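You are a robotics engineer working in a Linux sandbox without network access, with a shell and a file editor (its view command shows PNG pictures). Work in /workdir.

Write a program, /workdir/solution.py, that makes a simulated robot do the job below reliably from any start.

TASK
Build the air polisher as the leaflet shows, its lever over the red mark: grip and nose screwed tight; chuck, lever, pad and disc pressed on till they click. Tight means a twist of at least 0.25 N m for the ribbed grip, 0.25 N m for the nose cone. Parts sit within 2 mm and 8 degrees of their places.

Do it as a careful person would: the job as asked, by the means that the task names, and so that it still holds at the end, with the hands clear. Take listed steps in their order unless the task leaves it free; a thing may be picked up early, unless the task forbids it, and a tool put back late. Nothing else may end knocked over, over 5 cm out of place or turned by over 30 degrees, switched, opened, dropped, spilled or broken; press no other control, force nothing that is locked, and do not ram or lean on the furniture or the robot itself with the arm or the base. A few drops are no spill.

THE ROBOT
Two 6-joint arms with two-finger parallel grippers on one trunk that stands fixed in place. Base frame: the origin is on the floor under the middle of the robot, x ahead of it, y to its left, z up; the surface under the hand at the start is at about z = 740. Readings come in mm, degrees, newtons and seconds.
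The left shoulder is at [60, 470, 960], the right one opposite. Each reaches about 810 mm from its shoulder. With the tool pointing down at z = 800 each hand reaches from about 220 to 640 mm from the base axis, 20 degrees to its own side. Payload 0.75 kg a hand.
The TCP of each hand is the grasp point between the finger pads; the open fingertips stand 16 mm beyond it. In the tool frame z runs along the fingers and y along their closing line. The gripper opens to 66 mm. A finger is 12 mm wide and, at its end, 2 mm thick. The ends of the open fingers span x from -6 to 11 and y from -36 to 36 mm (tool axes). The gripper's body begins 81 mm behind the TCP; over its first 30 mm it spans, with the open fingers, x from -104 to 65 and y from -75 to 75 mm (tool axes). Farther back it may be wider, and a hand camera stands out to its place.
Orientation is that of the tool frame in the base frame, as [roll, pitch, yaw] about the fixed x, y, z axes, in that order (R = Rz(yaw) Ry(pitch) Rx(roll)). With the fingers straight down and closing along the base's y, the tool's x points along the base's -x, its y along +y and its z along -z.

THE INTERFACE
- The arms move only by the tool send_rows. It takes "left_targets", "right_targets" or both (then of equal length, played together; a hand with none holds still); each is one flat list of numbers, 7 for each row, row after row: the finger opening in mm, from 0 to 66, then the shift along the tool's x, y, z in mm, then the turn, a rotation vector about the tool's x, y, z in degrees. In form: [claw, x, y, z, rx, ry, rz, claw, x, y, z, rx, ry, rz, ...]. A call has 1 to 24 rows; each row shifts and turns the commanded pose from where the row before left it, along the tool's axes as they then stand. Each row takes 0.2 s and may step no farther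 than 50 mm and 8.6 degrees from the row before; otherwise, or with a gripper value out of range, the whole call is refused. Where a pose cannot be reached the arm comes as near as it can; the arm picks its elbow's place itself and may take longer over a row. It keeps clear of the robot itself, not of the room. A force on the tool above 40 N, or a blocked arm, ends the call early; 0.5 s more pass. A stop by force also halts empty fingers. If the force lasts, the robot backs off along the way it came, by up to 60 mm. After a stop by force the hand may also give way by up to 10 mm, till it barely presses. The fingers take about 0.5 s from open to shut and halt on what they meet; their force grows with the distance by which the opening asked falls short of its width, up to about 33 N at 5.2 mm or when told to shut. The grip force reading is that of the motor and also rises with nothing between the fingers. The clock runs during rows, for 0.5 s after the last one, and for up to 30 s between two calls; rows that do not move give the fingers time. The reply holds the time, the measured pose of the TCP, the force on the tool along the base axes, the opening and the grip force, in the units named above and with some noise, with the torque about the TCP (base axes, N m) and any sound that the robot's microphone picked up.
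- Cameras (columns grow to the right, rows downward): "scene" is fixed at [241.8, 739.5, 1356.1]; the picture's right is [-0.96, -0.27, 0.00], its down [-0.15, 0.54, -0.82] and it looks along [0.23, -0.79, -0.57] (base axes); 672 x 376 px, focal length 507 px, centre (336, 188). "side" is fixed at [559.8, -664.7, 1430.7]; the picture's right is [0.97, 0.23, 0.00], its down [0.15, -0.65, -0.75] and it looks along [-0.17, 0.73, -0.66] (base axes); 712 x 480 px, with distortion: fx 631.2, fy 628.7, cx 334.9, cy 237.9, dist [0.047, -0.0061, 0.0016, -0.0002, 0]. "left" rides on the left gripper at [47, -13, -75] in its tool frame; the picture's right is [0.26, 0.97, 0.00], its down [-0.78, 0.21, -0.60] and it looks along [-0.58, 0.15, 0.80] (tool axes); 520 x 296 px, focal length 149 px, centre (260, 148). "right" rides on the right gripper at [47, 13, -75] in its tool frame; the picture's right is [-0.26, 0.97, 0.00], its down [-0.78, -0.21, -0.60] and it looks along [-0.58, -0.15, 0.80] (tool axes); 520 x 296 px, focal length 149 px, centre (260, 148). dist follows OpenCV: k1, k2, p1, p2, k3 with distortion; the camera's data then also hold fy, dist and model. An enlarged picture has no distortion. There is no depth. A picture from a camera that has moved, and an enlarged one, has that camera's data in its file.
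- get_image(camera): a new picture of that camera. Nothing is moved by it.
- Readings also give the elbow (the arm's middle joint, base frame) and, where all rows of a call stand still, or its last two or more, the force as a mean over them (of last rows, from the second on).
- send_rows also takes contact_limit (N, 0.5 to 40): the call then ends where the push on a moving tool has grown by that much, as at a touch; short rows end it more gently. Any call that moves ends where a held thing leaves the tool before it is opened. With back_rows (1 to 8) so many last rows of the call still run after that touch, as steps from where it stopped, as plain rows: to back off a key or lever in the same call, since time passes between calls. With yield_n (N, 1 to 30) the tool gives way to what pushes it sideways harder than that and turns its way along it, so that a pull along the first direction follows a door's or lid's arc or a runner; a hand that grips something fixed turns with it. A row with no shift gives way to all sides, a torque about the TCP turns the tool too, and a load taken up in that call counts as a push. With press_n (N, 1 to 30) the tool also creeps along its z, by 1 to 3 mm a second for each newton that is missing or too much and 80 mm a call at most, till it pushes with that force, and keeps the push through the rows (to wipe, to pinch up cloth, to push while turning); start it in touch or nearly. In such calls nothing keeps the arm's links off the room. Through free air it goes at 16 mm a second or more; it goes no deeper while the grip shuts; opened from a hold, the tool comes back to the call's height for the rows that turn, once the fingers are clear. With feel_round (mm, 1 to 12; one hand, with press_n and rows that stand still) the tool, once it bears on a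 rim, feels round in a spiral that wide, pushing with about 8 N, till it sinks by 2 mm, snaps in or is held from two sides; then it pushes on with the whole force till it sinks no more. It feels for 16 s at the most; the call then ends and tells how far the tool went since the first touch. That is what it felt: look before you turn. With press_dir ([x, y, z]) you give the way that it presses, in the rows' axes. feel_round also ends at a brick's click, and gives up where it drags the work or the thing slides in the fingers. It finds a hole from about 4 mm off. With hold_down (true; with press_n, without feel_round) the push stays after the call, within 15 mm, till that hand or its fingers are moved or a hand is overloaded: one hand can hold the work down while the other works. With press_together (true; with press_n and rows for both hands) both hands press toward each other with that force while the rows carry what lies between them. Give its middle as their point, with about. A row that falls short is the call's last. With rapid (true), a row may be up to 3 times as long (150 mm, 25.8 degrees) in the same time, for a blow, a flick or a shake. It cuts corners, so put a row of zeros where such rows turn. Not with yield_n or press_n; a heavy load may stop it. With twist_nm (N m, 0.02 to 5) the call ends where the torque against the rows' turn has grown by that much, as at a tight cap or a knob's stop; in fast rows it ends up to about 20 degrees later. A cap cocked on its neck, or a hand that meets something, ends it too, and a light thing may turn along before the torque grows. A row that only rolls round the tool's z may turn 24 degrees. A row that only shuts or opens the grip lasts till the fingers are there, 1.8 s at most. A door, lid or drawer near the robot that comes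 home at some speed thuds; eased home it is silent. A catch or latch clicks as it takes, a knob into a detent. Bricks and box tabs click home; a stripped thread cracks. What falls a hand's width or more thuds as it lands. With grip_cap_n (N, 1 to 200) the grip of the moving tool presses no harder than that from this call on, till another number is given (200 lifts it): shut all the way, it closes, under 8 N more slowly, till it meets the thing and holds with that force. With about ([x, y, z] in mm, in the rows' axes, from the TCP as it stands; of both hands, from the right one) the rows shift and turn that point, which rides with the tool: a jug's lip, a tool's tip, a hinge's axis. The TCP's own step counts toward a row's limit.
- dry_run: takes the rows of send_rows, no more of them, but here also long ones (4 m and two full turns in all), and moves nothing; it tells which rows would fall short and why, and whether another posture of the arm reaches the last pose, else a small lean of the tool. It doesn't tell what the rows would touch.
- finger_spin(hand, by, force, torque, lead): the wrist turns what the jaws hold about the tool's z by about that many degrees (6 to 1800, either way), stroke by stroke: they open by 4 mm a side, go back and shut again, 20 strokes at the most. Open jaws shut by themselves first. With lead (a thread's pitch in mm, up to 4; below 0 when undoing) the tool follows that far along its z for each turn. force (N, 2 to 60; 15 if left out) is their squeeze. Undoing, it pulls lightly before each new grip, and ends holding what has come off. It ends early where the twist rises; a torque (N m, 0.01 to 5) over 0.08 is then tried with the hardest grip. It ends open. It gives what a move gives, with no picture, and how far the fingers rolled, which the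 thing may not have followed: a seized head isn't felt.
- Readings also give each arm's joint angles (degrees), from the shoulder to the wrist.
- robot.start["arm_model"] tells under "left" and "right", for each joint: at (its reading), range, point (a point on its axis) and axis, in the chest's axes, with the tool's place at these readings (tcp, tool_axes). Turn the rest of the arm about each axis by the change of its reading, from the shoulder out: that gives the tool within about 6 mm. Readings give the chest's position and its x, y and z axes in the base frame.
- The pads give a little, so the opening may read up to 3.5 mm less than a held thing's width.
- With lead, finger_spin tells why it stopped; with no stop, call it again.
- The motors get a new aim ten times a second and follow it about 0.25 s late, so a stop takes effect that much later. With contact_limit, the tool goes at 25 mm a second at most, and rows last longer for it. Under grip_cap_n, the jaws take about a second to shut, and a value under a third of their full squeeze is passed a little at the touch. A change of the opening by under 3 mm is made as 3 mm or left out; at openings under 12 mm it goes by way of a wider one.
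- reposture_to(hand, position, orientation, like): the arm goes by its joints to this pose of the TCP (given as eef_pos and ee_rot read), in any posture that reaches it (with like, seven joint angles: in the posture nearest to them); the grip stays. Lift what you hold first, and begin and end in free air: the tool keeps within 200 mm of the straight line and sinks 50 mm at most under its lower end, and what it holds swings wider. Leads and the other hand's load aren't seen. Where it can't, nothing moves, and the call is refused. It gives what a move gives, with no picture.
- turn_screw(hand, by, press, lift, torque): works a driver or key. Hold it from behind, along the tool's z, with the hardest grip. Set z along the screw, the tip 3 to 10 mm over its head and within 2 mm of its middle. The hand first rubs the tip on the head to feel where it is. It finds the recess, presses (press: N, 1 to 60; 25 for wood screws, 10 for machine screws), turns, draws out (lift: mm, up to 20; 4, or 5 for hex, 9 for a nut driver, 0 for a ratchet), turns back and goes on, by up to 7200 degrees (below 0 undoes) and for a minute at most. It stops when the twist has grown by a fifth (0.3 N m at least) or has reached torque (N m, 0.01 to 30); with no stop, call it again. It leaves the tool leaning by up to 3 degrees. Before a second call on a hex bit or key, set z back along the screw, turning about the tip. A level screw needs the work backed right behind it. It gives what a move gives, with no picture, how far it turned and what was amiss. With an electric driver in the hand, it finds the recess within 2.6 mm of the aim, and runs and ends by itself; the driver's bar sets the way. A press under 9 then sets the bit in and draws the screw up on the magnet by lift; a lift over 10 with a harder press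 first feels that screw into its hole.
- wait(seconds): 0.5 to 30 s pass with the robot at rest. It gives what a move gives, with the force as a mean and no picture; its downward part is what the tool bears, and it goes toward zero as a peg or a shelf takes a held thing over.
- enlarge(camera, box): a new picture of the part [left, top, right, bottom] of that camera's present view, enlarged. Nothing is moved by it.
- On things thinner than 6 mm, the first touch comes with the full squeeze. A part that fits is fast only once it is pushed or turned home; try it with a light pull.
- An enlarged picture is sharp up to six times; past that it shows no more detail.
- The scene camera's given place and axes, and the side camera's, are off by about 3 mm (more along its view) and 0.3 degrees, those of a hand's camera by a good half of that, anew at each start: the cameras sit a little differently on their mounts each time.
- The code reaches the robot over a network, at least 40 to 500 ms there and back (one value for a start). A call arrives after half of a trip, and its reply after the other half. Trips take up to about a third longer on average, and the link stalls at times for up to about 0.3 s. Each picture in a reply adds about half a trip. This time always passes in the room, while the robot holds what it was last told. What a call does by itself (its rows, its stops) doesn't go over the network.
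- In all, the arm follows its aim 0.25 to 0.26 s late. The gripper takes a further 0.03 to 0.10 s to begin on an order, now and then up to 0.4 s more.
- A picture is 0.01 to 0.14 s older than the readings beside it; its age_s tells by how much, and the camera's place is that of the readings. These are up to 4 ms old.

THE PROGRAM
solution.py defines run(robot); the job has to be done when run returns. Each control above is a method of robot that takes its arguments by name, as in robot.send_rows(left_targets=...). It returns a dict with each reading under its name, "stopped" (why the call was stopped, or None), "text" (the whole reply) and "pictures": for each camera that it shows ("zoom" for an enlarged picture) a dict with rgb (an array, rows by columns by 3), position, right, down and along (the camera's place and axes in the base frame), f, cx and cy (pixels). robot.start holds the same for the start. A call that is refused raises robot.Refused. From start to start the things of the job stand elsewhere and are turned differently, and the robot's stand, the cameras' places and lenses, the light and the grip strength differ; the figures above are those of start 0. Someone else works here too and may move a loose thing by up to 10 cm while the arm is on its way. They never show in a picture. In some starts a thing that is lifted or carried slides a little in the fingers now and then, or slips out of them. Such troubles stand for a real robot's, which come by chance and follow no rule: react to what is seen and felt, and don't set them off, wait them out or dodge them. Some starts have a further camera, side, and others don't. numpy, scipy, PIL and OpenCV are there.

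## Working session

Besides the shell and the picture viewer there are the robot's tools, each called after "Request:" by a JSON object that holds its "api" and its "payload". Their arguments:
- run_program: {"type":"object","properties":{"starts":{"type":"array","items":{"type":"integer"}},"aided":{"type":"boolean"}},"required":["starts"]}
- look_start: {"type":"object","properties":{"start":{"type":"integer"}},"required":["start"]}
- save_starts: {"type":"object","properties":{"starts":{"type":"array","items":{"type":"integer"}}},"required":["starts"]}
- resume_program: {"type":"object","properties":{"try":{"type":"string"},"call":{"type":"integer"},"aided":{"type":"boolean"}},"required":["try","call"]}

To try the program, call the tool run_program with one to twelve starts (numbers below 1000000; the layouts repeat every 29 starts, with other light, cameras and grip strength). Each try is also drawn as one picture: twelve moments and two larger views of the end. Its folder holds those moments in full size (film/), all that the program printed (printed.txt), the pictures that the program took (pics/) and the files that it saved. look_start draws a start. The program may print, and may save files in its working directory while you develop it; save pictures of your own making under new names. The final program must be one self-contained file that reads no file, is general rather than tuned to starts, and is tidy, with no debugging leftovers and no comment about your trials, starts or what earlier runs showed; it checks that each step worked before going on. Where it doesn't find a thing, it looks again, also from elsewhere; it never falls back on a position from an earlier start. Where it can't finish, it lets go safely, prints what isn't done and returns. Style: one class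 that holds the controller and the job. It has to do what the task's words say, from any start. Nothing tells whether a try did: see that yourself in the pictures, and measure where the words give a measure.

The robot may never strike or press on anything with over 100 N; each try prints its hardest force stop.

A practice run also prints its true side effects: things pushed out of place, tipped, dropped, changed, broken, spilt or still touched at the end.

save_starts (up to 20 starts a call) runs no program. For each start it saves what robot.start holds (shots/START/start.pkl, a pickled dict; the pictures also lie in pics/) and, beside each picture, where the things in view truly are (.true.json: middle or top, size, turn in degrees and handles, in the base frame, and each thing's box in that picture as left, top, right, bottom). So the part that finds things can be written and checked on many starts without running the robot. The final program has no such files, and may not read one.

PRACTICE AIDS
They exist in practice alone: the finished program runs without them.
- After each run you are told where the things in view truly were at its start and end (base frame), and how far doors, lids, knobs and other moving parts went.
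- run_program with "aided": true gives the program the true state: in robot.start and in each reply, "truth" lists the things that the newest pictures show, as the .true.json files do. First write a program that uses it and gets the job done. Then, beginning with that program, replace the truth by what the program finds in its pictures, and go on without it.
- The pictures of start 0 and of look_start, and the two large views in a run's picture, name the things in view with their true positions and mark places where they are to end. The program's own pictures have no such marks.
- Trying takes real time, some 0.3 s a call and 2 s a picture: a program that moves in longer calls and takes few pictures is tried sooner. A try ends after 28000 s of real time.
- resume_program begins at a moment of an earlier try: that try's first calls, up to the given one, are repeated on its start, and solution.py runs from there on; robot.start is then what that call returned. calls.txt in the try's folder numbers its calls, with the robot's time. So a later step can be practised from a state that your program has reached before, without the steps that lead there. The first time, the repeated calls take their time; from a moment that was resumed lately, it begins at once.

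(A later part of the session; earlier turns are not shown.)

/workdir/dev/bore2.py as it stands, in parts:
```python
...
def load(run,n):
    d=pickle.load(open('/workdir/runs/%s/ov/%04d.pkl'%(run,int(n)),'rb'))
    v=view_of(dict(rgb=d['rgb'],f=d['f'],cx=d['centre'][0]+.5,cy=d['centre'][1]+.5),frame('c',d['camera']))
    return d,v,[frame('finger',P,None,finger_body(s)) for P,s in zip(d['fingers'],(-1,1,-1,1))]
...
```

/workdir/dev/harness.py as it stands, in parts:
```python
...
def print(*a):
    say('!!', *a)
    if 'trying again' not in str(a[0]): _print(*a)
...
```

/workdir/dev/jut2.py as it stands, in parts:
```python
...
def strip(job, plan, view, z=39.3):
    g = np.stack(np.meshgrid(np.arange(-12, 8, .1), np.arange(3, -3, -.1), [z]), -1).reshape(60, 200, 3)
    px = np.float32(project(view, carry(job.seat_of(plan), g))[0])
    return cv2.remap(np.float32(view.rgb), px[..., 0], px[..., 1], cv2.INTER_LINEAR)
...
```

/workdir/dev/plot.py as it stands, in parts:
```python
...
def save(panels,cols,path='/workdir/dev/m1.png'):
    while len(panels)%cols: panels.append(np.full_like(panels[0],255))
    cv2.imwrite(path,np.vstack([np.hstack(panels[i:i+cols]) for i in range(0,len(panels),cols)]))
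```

View /workdir/dev/m1.png

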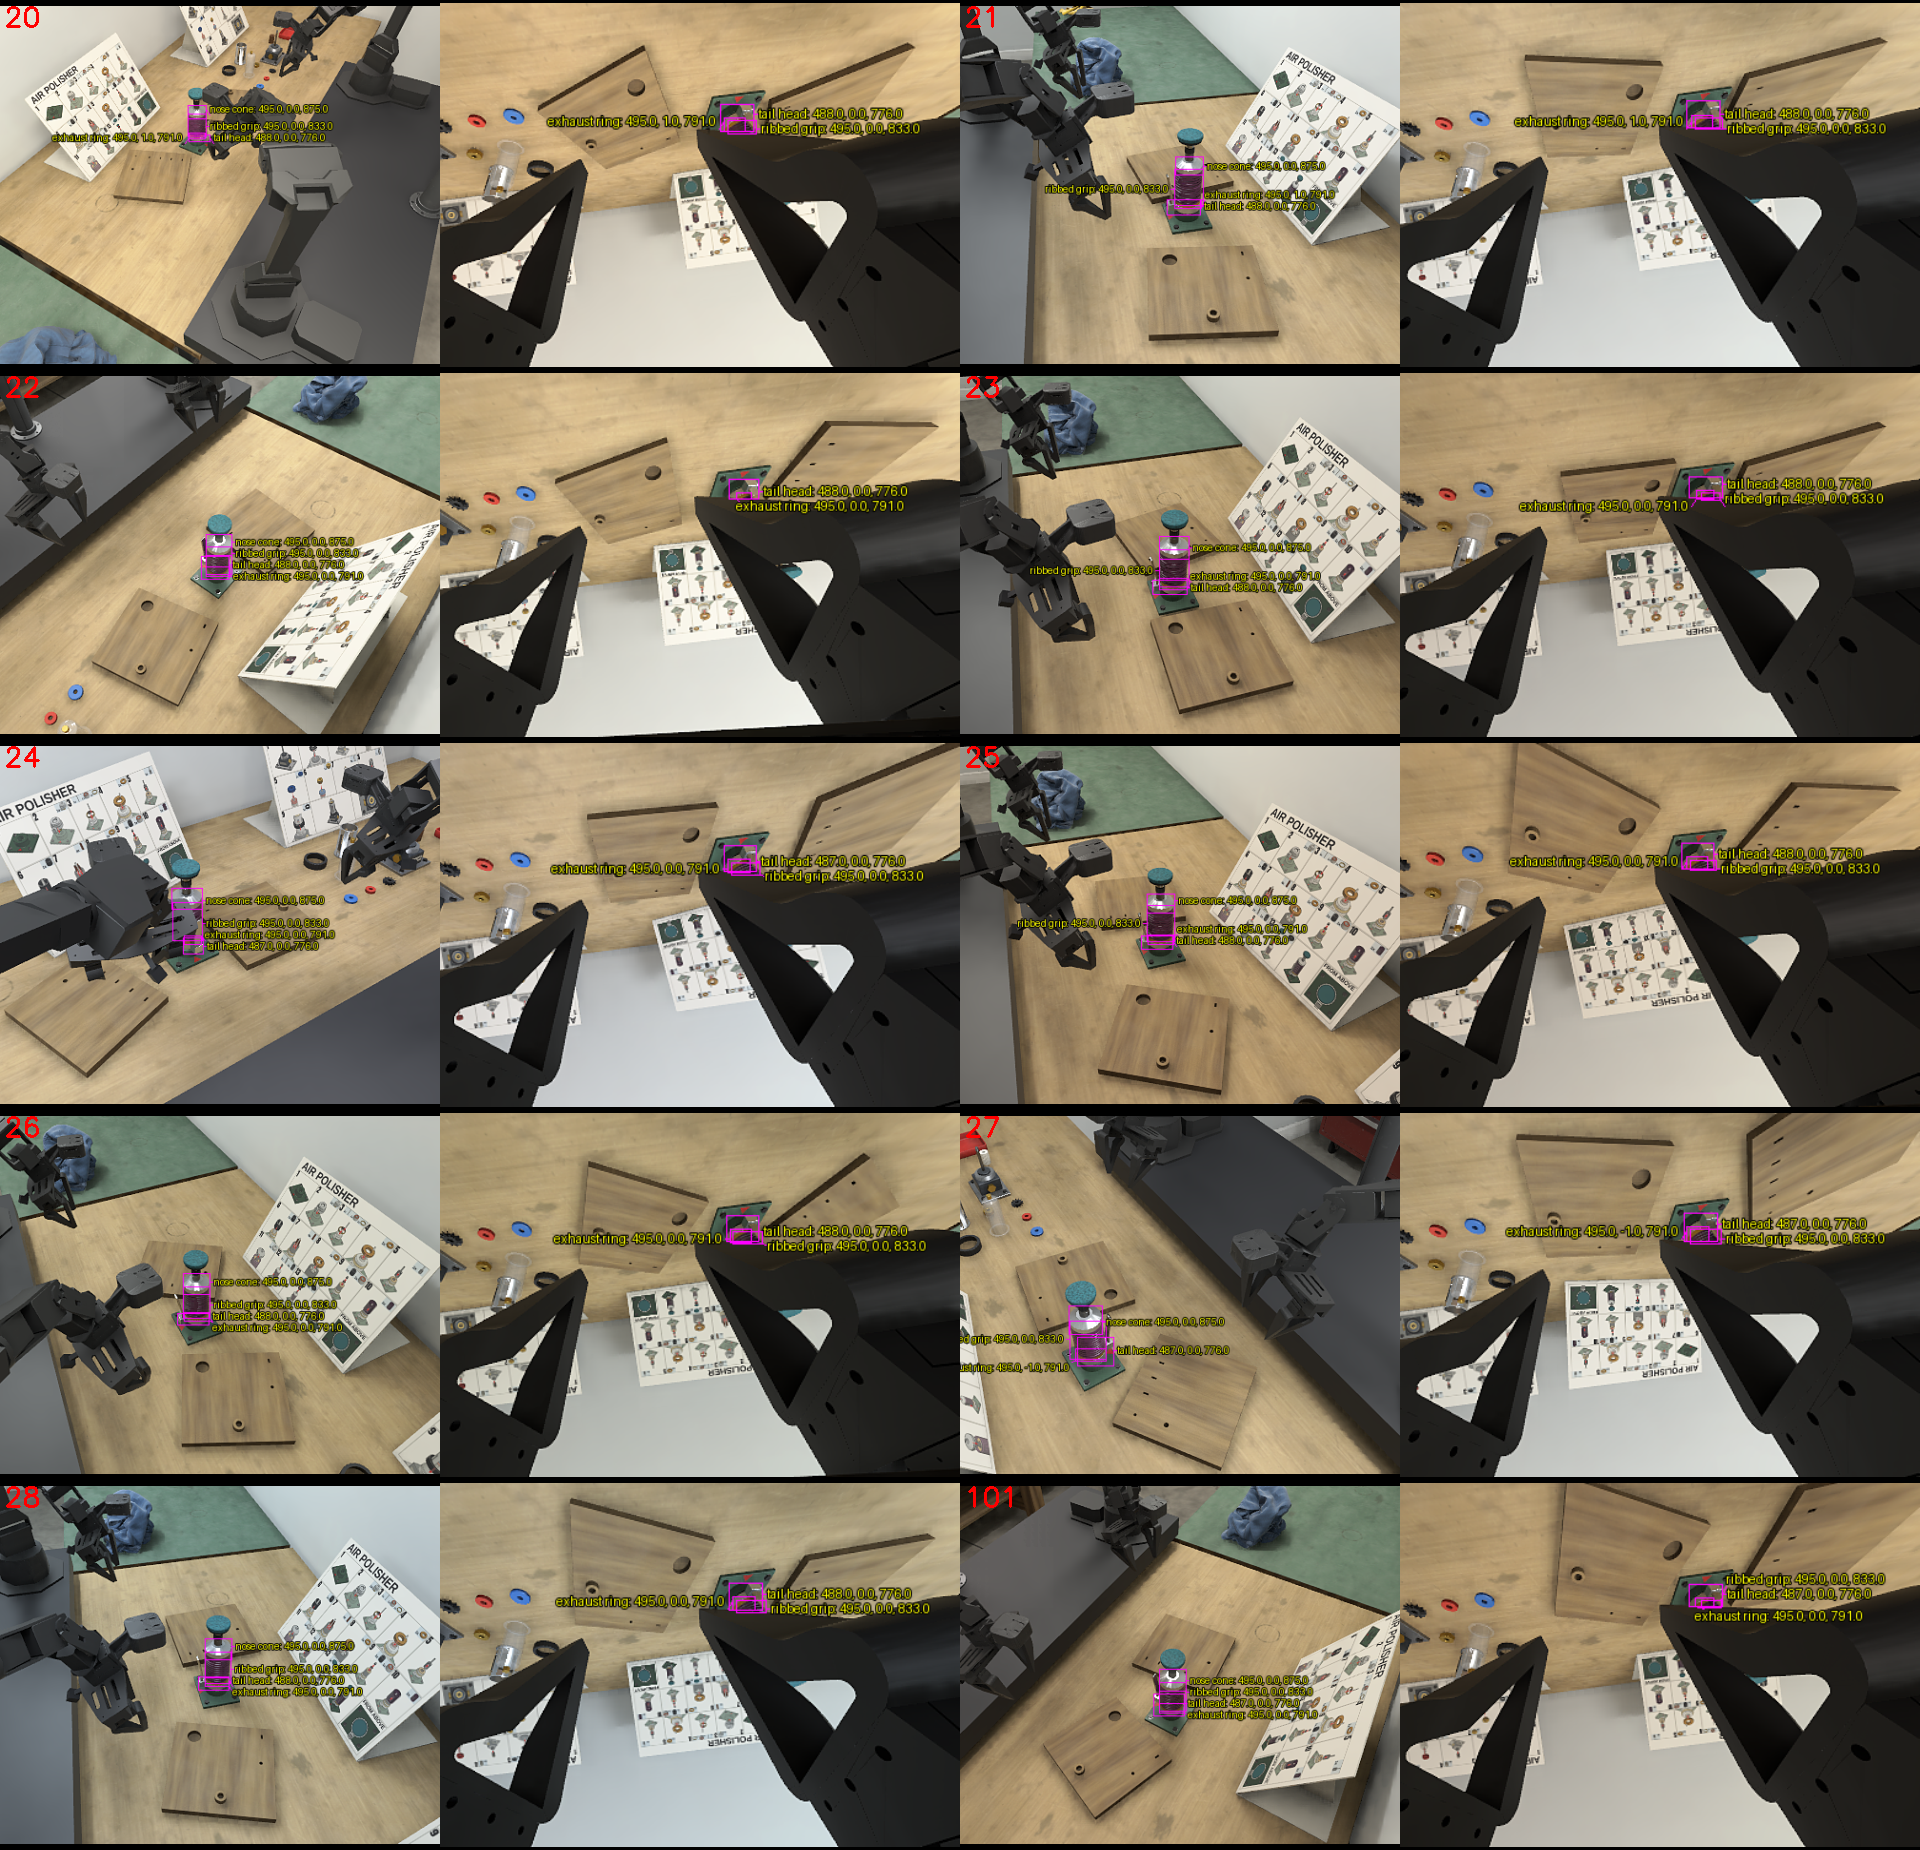

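```bash
cd /workdir; cmp solution.py dev/solution_047.py && echo same; wc -l solution.py; grep -n "^class \|^def \|^import \|^from " solution.py; grep -n -i "open(\|pickle\|truth\|imwrite\|\.save(\|np.load" solution.py | head; ls -d runs/047*; ls runs/047_start20 | head; ls runs/047_start20/pics | tail -40; cat runs/047_start20/printed.txt | tail -40
```

```text
same
2254 solution.py
7:from functools import partial
8:from itertools import cycle, product
9:from types import SimpleNamespace
11:import cv2
12:import numpy as np
13:from scipy.spatial import ConvexHull, cKDTree
14:from scipy.spatial.transform import Rotation
22:def turn(vector):
26:def turn_of(matrix):
30:def square(axes):
36:def pose(position=(0, 0, 0), rotation=None, yaw=0.0):
43:def inverse(matrix):
47:def carry(matrix, points):
51:def step_of(twist):
55:def twist_between(first, second):
61:def difference(first, second, shift, angle):
66:def shifted(matrix, shift):
70:def yaw_of(matrix):
74:def azimuth_of(tool):
78:def tilt_of(matrix):
82:def wrap(angle, period=2 * np.pi):
86:def heading(angle):
90:def leaning(azimuth, lean):
97:def spread(shift, angle, about=None):
106:def between(first, second, share):
111:def eased(count):
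117:def ramp(first, second, pace, hold=0):
124:def picture_pose(picture):
128:def read_pose(reply, hand):
132:def distance_to(point, start, end):
137:def unit(vectors):
146:def piece(curves=(), hulls=()):
151:def arc(radius, z, outward=(0, 1), centre=(0, 0)):
157:def segment(start, end, outward):
164:def lathe(profile, plain=(), unseen=()):
185:def block(corners, seen=lambda start, end: True):
199:def prism(outline, low, high, **options):
203:def rectangle(x0, x1, y0, y1):
207:def hexagon(flats, centre=(0, 0), start=0.0):
211:def mark(outline, z, closed=True):
217:def hole(radius, z, centre, facing=1):
221:def shape(*pieces):
233:def gaps_to(form, points):
238:def middle_of(form):
242:def size_of(form):
246:def resting_poses(form, flat, even):
263:def outline_of(form, eye):
276:def hides(form, points, eye):
312:def upper(level):
316:def rotor_slots():
326:def lever_bar(low, high, shift_low, shift_high, half, thick):
331:def finger_edges(side):
337:def finger_body(side):
405:def hand_points(opening):
410:def hand_gap(points, opening):
416:def clearance(place, opening, points):
426:def frame(name, local, parent=None, form=None):
431:def world(thing):
435:def lineage(thing):
439:def middle(thing):
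443:def skin_of(thing):
447:def top_of(thing):
451:def level_spread(thing, shift, angle):
456:def among(thing, things):
460:def count_of(samples):
464:def view_of(picture, camera):
476:def edge_maps(view, blur):
489:def project(view, points):
494:def ray_of(view, pixels):
500:def redness(view, point):
506:def visible_edges(view, things, covers, pitch=4.0, margin=0):
529:def linearise(sample, free):
550:def nearest_edges(view, pixels, normals, reach):
574:def nudge(free, twists):
579:def edge_noise(view, depth):
584:def refine(samples, free, priors, cov, reaches):
606:def agreement(samples):
617:def search(samples, free, cov, tries=3):
663:def hidden_by(view, covers, height):
673:def paper_in(view, fingers):
685:def blank_out(view, things, covers, height, paper=True):
701:def merits_of(view, things, shifts, blur):
717:def scan(views, root, things, centre, radius, yaws, keep=4, rest=np.eye(4), floor=None, rise=0.0):
746:def chain_of(start, hand):
755:def forward(chain, angles):
768:def backward(chain, target, angles):
792:def step(name, width, spot, held_at, base, seat, mates, **options):
813:def vane_step(index):
852:def hold_of(plan, axes, **changes):
859:def usual_holds(plan, arm):
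867:def spare_holds(plan, arm, place):
877:def lengthwise_holds(plan, arm, form):
884:def cheapest(holds, surcharge):
914:class Polisher:
2253:def run(robot):
975:        """Takes in a reading. The play between reading and truth is forgotten as the joints move."""
runs/047_start101
runs/047_start20
runs/047_start21
runs/047_start22
runs/047_start23
runs/047_start24
runs/047_start25
runs/047_start26
runs/047_start27
runs/047_start28
calls.txt
film
film.png
pics
printed.txt
solution.py
877_zoom.json
877_zoom.png
878_zoom.json
878_zoom.png
881_zoom.json
881_zoom.png
883_zoom.json
883_zoom.png
895_zoom.json
895_zoom.png
896_zoom.json
896_zoom.png
898_zoom.json
898_zoom.png
899_zoom.json
899_zoom.png
907_zoom.json
907_zoom.png
908_zoom.json
908_zoom.png
913_zoom.json
913_zoom.png
914_zoom.json
914_zoom.png
932_zoom.json
932_zoom.png
933_zoom.json
933_zoom.png
949_zoom.json
949_zoom.png
950_zoom.json
950_zoom.png
973_zoom.json
973_zoom.png
974_zoom.json
974_zoom.png
997_zoom.json
997_zoom.png
998_zoom.json
998_zoom.png
The polisher is built.
```

```bash
cd /workdir; grep -n "def .*lever\|def .*mark" solution.py; grep -n -i "trial\|earlier run\|start [0-9]\|debug\|TODO" solution.py | head; for d in runs/047_start*; do echo $d; ls $d/film | tail -4 | tr '\n' ' '; echo; done
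```

```text
211:def mark(outline, z, closed=True):
326:def lever_bar(low, high, shift_low, shift_high, half, thick):
1331:                trials = self.chance.normal(0, width, (200, 3)) + self.chance.normal(0, stretch, (200, 1)) * unit(slope[:, 1])
1332:                shifts = shift + trials * (np.arange(200) > 0)[:, None]
runs/047_start101
08_1469s.png 09_1808s.png 10_2345s.png 11_2503s.png 
runs/047_start20
08_1187s.png 09_1462s.png 10_1998s.png 11_2220s.png 
runs/047_start21
08_1028s.png 09_1268s.png 10_1645s.png 11_2009s.png 
runs/047_start22
08_1526s.png 09_1877s.png 10_2563s.png 11_2817s.png 
runs/047_start23
08_1075s.png 09_1323s.png 10_1721s.png 11_2098s.png 
runs/047_start24
08_1156s.png 09_1421s.png 10_1942s.png 11_2178s.png 
runs/047_start25
08_1305s.png 09_1610s.png 10_2206s.png 11_2539s.png 
runs/047_start26
08_1439s.png 09_1773s.png 10_2417s.png 11_2673s.png 
runs/047_start27
08_1049s.png 09_1434s.png 10_1768s.png 11_2181s.png 
runs/047_start28
08_1235s.png 09_1526s.png 10_2086s.png 11_2206s.png 
```

```bash
cd /workdir; grep -n -i "lever\|red" solution.py | head -60; python3 -c "
from PIL import Image
import glob
for d in sorted(glob.glob('runs/047_start*')):
    print(d, Image.open(d+'/film.png').size, [Image.open(f).size for f in sorted(glob.glob(d+'/film/*'))[-1:]], len(glob.glob(d+'/pics/*.png')))
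"; sed -n 2150,2254p solution.py
```

```text
4:places of hands and parts; the arms are then steered by those places, not by their own readings.
326:def lever_bar(low, high, shift_low, shift_high, half, thick):
378:    "lever": shape(lever_bar(-12, 0, 0, 0, 4.5, 2), lever_bar(0, 17, 0, 0, 6.4, 2), lever_bar(17, 67.7, 0, -8.8, 6.4, 2)),
400:        "pad": ("pad", 77, 13, 0, 0), "lever": ("lever", 79, 77, 2, 0), "stand": ("stand", 0, -69, 0, 0),
500:def redness(view, point):
501:    """By what share of its brightness red exceeds green around a point."""
502:    red, green, blue = cv2.getRectSubPix(np.float32(view.rgb), (3, 3), tuple(project(view, point)[0])).mean(axis=(0, 1))
503:    return (red - green) / (red + green + blue + 1)
675:    red, _, blue = cv2.split(cv2.blur(np.float32(view.rgb), (3, 3)) + 1)
676:    wood = blue <= red * np.clip(1.25 * np.percentile((blue / red)[red >= np.median(red)], 20), 0.7, 0.85)
840:    step("lever", 12.8, PAD, (-3, 0, 34), "fixture", (-36, 0, 48.2), [((0, 0, -12), "tail", (-36, 0, 15))],
1182:        ends = [redness(view, carry(world(fixture), (x, 0, 8))) for x in (-37, 37)]
1553:        angles = (0, np.pi)[:1 + (part.kind == "lever")] if STEPS[part.name].flat else AROUND[::3]
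1971:        """Whether a vane's red shows in its slot, and not over it, against the grey of the rotor."""
1972:        def reds(view, *axes):
1973:            return [redness(view, carry(self.seat_of(plan), point)) for point in product(*axes)]
1975:        greys = np.array([min(reds(view, (3, 17), (-7, 7), [40])) for view in views])
1976:        inside = [max(reds(view, (-2, 0, 2), (-0.7, 0.7), [39])) for view in views] - greys
1977:        over = [np.median(reds(view, (-2, 0, 2), [0], [45])) for view in views] - greys
2058:        lever = (world(arm.tool)[:3, 3] - self.seat_of(plan)[:3, 3]) / 1000
2059:        return self.reply[arm.hand + "_moment"][2] + np.cross(lever, self.reply[arm.hand + "_wrist_force"])[2]
2122:        """Turns the rotor by its shaft, with a light grip, till a vane's slot is on the lever's side."""
2153:        """By how much a vane stands out of its slot, from the middle of its red top in the views that show it."""
2159:                red = (cv2.remap(np.float32(view.rgb), pixels, None, cv2.INTER_LINEAR) @ (1, -1, 0)).max(axis=1)
2160:                juts.append(-np.median(ticks[red >= red.min() + 0.6 * np.ptp(red)]))
runs/047_start101 (1280, 1000) [(640, 400)] 367
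runs/047_start20 (1280, 1000) [(640, 400)] 335
runs/047_start21 (1280, 1000) [(640, 400)] 342
runs/047_start22 (1280, 1000) [(640, 400)] 383
runs/047_start23 (1280, 1000) [(640, 400)] 331
runs/047_start24 (1280, 1000) [(640, 400)] 326
runs/047_start25 (1280, 1000) [(640, 400)] 311
runs/047_start26 (1280, 1000) [(640, 400)] 382
runs/047_start27 (1280, 1000) [(640, 400)] 307
runs/047_start28 (1280, 1000) [(640, 400)] 369
        return False

    def jut_of(self, plan, views):
        """By how much a vane stands out of its slot, from the middle of its red top in the views that show it."""
        rotor, ticks, juts = self.things["rotor"], np.arange(-12, 5.5, 0.25), []
        for view in views:
            points, back = carry(self.seat_of(plan), list(product(ticks, (-0.7, 0, 0.7), [39.3]))), inverse(world(rotor))
            if not hides(rotor.form, carry(back, points + UP * 1.5), carry(back, world(view.camera)[:3, 3])).any():
                pixels = np.float32(project(view, points)[0]).reshape(-1, 3, 2)
                red = (cv2.remap(np.float32(view.rgb), pixels, None, cv2.INTER_LINEAR) @ (1, -1, 0)).max(axis=1)
                juts.append(-np.median(ticks[red >= red.min() + 0.6 * np.ptp(red)]))
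        return np.mean(juts or 0.0)

    def push_vanes_in(self):
        """Turns a vane that stands out of the rotor to the narrow side of the bore, which pushes it in."""
        vanes = [plan for plan in STEPS.values() if plan.base == "rotor"]
        for limit in np.linspace(1.7, 2.1, 5):
            views = self.see_rotor(self.arms["right"])
            juts = [self.jut_of(plan, views) for plan in vanes]
            if max(juts) < limit:
                return True
            if not self.turn_rotor(vanes[np.argmax(juts) - 2]):
                break
        return False

    # ------------------------------------------------------------ the job

    def holder(self):
        return next((arm for arm in self.arms.values() if arm.held is not None), None)

    def after_drop(self, arm, plan):
        """Tells whether a part that has slipped out is done by its fall. A last fit far from the hold may be one of empty jaws."""
        if difference(inverse(arm.held.local), arm.hold.grasp, 8, 10) > 1:
            arm.held.local = inverse(arm.hold.grasp)
        return self.release(arm, plan) and not (plan.screwed or plan.pressed)

    def mount(self, plan):
        """One go at a part, from wherever an earlier go has left it. Tells whether it is done."""
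        arm = self.holder()
        if arm is not None and not self.grips(arm.hold) and self.after_drop(arm, plan):
            return True
        arm = self.holder() or self.fetch(plan)
        if arm.hold.passing or self.seat_strain(arm.hold, inverse(arm.held.local)) == np.inf:
            arm = self.pass_on(arm)
        self.insert(arm, plan)
        return (self.screw if plan.screwed else self.snap if plan.pressed else self.release)(arm, plan)

    def recover(self):
        """After a trouble: eases both arms, takes empty hands off what they were at, and gives up a hold that does not serve."""
        for arm in self.arms.values():
            self.forget_lags(arm)
            self.rest(arm)
        for arm in self.arms.values():
            if arm.held is None and arm.claw < OPEN:
                self.draw_back(arm)
            elif arm.held is not None and self.grips(arm.hold):
                arm.hold.troubles += 1
                if arm.hold.troubles > 2:
                    self.put_down(arm)

    def persist(self, name, action):
        """Tries a step till it has worked."""
        troubled, self.clicked, self.tried, self.patience = False, False, [], TRIES
        while self.patience > 0:
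            self.patience -= 1
            try:
                if troubled:
                    self.recover()
                troubled = False
                if action():
                    return True
            except (RuntimeError, ValueError) as trouble:
                print(f"{name}: {trouble}; trying again")
                troubled = True
        return False

    def stages(self):
        yield "finding the parts", self.survey
        for name, plan in STEPS.items():
            if plan.base == "rotor":
                yield f"turning the slot for {name}", partial(self.turn_rotor, plan)
            if name == "upper plate":
                yield "pushing the vanes in", self.push_vanes_in
            yield name, partial(self.mount, plan)

    def withdraw(self):
        """Lays down what is still held and takes both hands clear."""
        if self.holder() is not None:
            self.put_down(self.holder())
        for arm in self.arms.values():
            self.park(arm)
        return True

    def build(self):
        undone = []
        for name, action in self.stages():
            if undone or not self.persist(name, action):
                undone.append(name)
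        if not self.persist("taking the hands clear", self.withdraw):
            undone.append("taking the hands clear")
        print("Not done: " + ", ".join(undone) if undone else "The polisher is built.")


def run(robot):
    Polisher(robot).build()
```

```bash
cd /workdir; sed -n 786,851p solution.py; sed -n 1176,1190p solution.py; tail -300 runs/047_start20/calls.txt | cut -c1-110 | awk 'NR%12==0'; cat runs/047_start20/pics/998_zoom.json
```

```text
PAD = np.array([2.5, 0, 7.0])
HEEL = np.array([7.2, 0, 16.0])
AXIS, PIN_HOLE = (0, 0, 0), (20, 0, 0)
PIN_TOP, SHAFT_TOP = ("pin", (0, 0, 70)), ("rotor", (0, 0, 91))


def step(name, width, spot, held_at, base, seat, mates, **options):
    """One part's way into the polisher.

    The jaws take it by width, with their spot at its point held_at. It ends at seat on the part base.
    On the way each mate, (its point, another part, that part's point), has to meet. The options:
    keyed     its turn matters
    flat      the jaws have to close along its y
    higher    other points to hold it at, where the hand lacks room
    spare     height and width (along its x) of a hold from which it can be passed to the other hand
    squeeze   the cap on the grip of a soft part
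    aside     from where it comes down beside the assembly
    let_go    how high over its seat it is released
    screwed   it has to be turned till tight
    pressed   it has to click: where the fingertips push on it, and how far apart
    """
    usual = dict(keyed=False, flat=False, higher=[], spare=(held_at[2], width), squeeze=None, aside=None, let_go=0.7,
                 screwed=False, pressed=None)
    return SimpleNamespace(name=name, width=width, spot=spot, held_at=np.array(held_at, float), base=base,
                           seat=seat if np.ndim(seat) == 2 else pose(seat), mates=mates, **{**usual, **options})


def vane_step(index):
    slot = pose(yaw=index * np.pi / 2)
    return step(f"vane {index + 1}", 3, TIP, (-3.4, 0, 36), "rotor", slot @ pose((-10.2, 0, 0)),
                [(AXIS, "rotor", carry(slot, (-11.5, 0, 40)))],
                keyed=True, flat=True, spare=(10, 9.2), aside=(-10, 0, 0), let_go=13)


STEPS = {each.name: each for each in [
    step("tail", 47.8, TIP, (0, 0, 23), "fixture", (0, 0, 32), [((0, 0, -22), "fixture", (0, 0, 28))],
         keyed=True, spare=(7, 55.8)),
    step("lower bearing", 22, TIP, (0, 0, 10), "tail", (0, 0, 27), [(AXIS, "tail", (0, 0, 31))], spare=(4, 22)),
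    step("ring", 56.4, TIP, (0, 0, 6.6), "tail", (0, 0, 15), [(AXIS, "tail", (0, 0, 31))]),
    step("pin", 5, PAD, (0, 0, 48), "tail", (20, 0, 17), [(AXIS, "tail", (20, 0, 31))], higher=[(0, 0, 60)], spare=(18, 5)),
    step("lower plate", 47.8, TIP, (0, 0, 6.6), "tail", (0, 0, 31),
         [(PIN_HOLE, *PIN_TOP), (AXIS, "lower bearing", (0, 0, 12))], keyed=True),
    step("rotor", 8, PAD, (0, 0, 66), "tail", (0, 0, 39), [((0, 0, -11), "lower bearing", (0, 0, 12))], spare=(22, 29.8)),
    step("cylinder", 47.8, PAD, (0, 0, 30), "tail", (0, 0, 39), [(PIN_HOLE, *PIN_TOP), ((-0.7, 0, 0), "rotor", (0, 0, 40))],
         keyed=True, spare=(13, 47.8)),
    *map(vane_step, range(4)),
    step("upper plate", 47.8, TIP, (0, 0, 6.6), "tail", (0, 0, 79), [(PIN_HOLE, *PIN_TOP)], keyed=True),
    step("upper bearing", 22, TIP, (0, 0, 10), "tail", (0, 0, 79), [(AXIS, *SHAFT_TOP), (AXIS, "upper plate", (0, 0, 8))],
         spare=(4, 22), let_go=4),
    step("spacer", 16, TIP, (0, 0, 11), "tail", (0, 0, 91), [(AXIS, *SHAFT_TOP)], spare=(4, 16), let_go=2),
    step("grip", 56.4, PAD, (0, 0, 65), "tail", (0, 0, 23), [(AXIS, "upper plate", (0, 0, 8))],
         spare=(30, 56.4), let_go=4.5, screwed=True),
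    step("nose", 56.4, TIP, (0, 0, 19), "tail", (0, 0, 88), [((0, 0, 5), "spacer", (0, 0, 16)), (AXIS, "grip", (0, 0, 76))],
         spare=(16, 56.4), let_go=4.5, screwed=True),
    step("lever", 12.8, PAD, (-3, 0, 34), "fixture", (-36, 0, 48.2), [((0, 0, -12), "tail", (-36, 0, 15))],
         keyed=True, flat=True, higher=[(-5.2, 0, 47), (-7.5, 0, 60)], spare=(7, 4), aside=(-10, 0, 0), let_go=1.2,
         pressed=((-8.8, 0, 67.7), 4)),
    step("chuck", 19.8, PAD, (0, 0, 22), "tail", (0, 0, 119), [(AXIS, "nose", (0, 0, 42))],
         spare=(6, 18), let_go=1.2, pressed=((0, 0, 27), 11)),
    step("pad", 46, TIP, (0, 0, 17), "chuck", (0, 0, 27), [((0, 0, -12), "chuck", (0, 0, 27))],
         spare=(4, 16), squeeze=5, let_go=1.2, pressed=((0, 0, 20), 16)),
    step("disc", 50.8, TIP, (0, 0, 6), "pad", (0, 0, 20), [((0, 0, -5), "pad", (0, 0, 20))],
         spare=(4, 50.8), let_go=1.2, pressed=((0, 0, 8), 16)),
]}


            self.find(arm, board, 400, 150)
        centre = np.mean([self.things[hand + " board"].local[:3, 3] for hand in SIDES], axis=0) + (30, 0, -BOARD_TOP)
        fixture = self.add("fixture", "fixture", pose(centre), None, LEVEL)
        for arm in (left, right):
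            self.watch(arm, centre + UP * 90, 150)
        view, _ = self.find(left, fixture, 260, 120)
        ends = [redness(view, carry(world(fixture), (x, 0, 8))) for x in (-37, 37)]
        if ends[1] > ends[0]:
            self.pick_guess([view], fixture, [world(fixture) @ pose(yaw=np.pi)], LEVEL)
        view, before = self.find(right, fixture, 220, 70, yaw_of(world(fixture)) + np.arange(-16, 17, 4) * DEG)
        seen = inverse(world(view.camera)) @ world(fixture)
        self.recall(before)
        if self.fit(view, [fixture], seek=False, begin=world(view.camera) @ seen) < SEEN:
            raise RuntimeError("the two hands do not agree on where the fixture is")
        for view in self.both_look(left, world(fixture)[:3, 3], 200):
1133 1792.3 s send_rows
1145 1808.0 s send_rows
1157 1826.5 s send_rows
1169 1841.9 s send_rows
1181 1858.8 s send_rows
1193 1880.7 s send_rows
1205 1896.9 s send_rows
1217 1910.0 s enlarge
1229 1927.0 s send_rows
1241 1949.2 s send_rows
1253 1974.3 s send_rows
1265 1992.2 s enlarge
1277 2008.9 s send_rows
1289 2033.2 s send_rows
1301 2045.9 s send_rows
1313 2062.0 s enlarge
1325 2088.2 s send_rows
1337 2101.4 s send_rows
1349 2113.8 s send_rows
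1361 2128.5 s send_rows
1373 2144.4 s enlarge
1385 2163.5 s send_rows
1397 2184.6 s send_rows
1409 2197.1 s send_rows
1421 2219.4 s send_rows
{"position": [450.0, 244.6, 980.9], "right": [0.9261, 0.3593, -0.1149], "down": [0.2635, -0.3982, 0.8787], "along": [0.27, -0.844, -0.4635], "f": 755.4, "cx": 349.6, "cy": 179.2, "age_s": 0.104}
```

View /workdir/runs/047_start20/film.png

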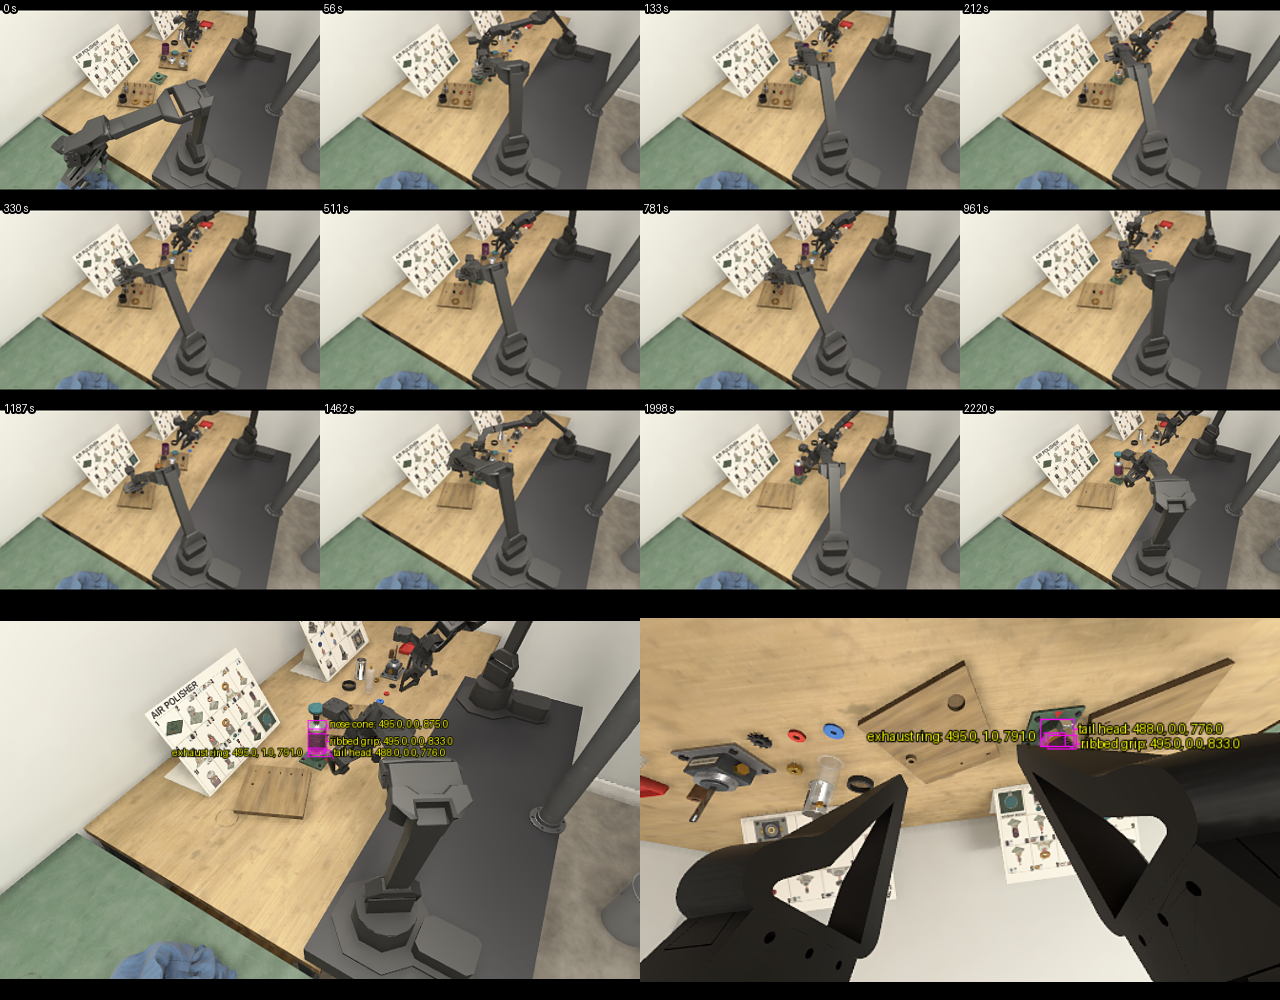

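```bash
cd /workdir; cat > dev/lever_check.py <<'E'
import glob, json, os, numpy as np
from PIL import Image, ImageDraw
tiles=[]
for d in sorted(glob.glob('runs/047_start*')):
    fs=sorted(glob.glob(d+'/pics/*_zoom.json'), key=lambda f:int(os.path.basename(f).split('_')[0]))
    def cam(f):
        j=json.load(open(f)); im=Image.open(f[:-4]+'png'); return j,im
    A=np.zeros((3,3)); b=np.zeros(3)
    for f in fs[-8:]:
        j,im=cam(f); w,h=im.size
        r=np.array(j['right'])*(w/2-j['cx'])/j['f']+np.array(j['down'])*(h/2-j['cy'])/j['f']+np.array(j['along']); r/=np.linalg.norm(r)
        P=np.eye(3)-np.outer(r,r); A+=P; b+=P@np.array(j['position'])
    c=np.linalg.solve(A,b)
    good=[]
    for f in fs[-130:]:
        j,im=cam(f); w,h=im.size; ok=True
        for p in ([c[0]-37,c[1],752],[c[0]-40,c[1],830]):
            q=np.array(p)-j['position']; z=q@j['along']
            u,v=j['cx']+j['f']*(q@j['right'])/z, j['cy']+j['f']*(q@j['down'])/z
            ok&= z>0 and 0<u<w and 0<v<h
        if ok: good.append(f)
    print(d, c.round(), [os.path.basename(g)[:4].strip('_') for g in good[-8:]], os.path.basename(fs[-1]))
    for f in good[-2:]:
        im=Image.open(f[:-4]+'png').convert('RGB'); im.thumbnail((400,330))
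        t=Image.new('RGB',(400,330)); t.paste(im,(0,0)); ImageDraw.Draw(t).text((4,4),d[9:]+' '+os.path.basename(f)[:-10],fill=(255,255,0)); tiles.append(t)
M=Image.new('RGB',(1600,330*((len(tiles)+3)//4)))
for i,t in enumerate(tiles): M.paste(t,(400*(i%4),330*(i//4)))
M.save('dev/lever_check.png')
E
python3 dev/lever_check.py
```

```text
runs/047_start101 [498.  -6. 942.] ['1435', '1445', '1446', '1453', '1454', '1475', '1477', '1499'] 1644_zoom.json
runs/047_start20 [497.   5. 945.] ['1276', '1277', '1285', '1286', '1292', '1314', '1316', '1338'] 1489_zoom.json
runs/047_start21 [489.  -5. 954.] ['1278', '1279', '1282', '1283', '1288', '1289', '1306', '1429'] 1474_zoom.json
runs/047_start22 [504.  -5. 934.] ['969', '1421', '1422', '1424', '1425'] 1636_zoom.json
runs/047_start23 [496.  -1. 942.] ['1347', '1350', '1398'] 1565_zoom.json
runs/047_start24 [492.  -6. 950.] ['1205', '1206', '1208', '1224', '1225', '1231', '1232', '1247'] 1459_zoom.json
runs/047_start25 [491.   5. 947.] ['1286', '1287', '1289', '1290', '1297', '1298', '1316', '1419'] 1453_zoom.json
runs/047_start26 [498.  -1. 943.] ['1416', '1417', '1419', '1420', '1428', '1446'] 1598_zoom.json
runs/047_start27 [488.   4. 949.] ['1237', '1244', '1249', '1250', '1269', '1271', '1292', '1391'] 1428_zoom.json
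runs/047_start28 [489.  -4. 955.] ['1424', '1425', '1428', '1435'] 1584_zoom.json
```

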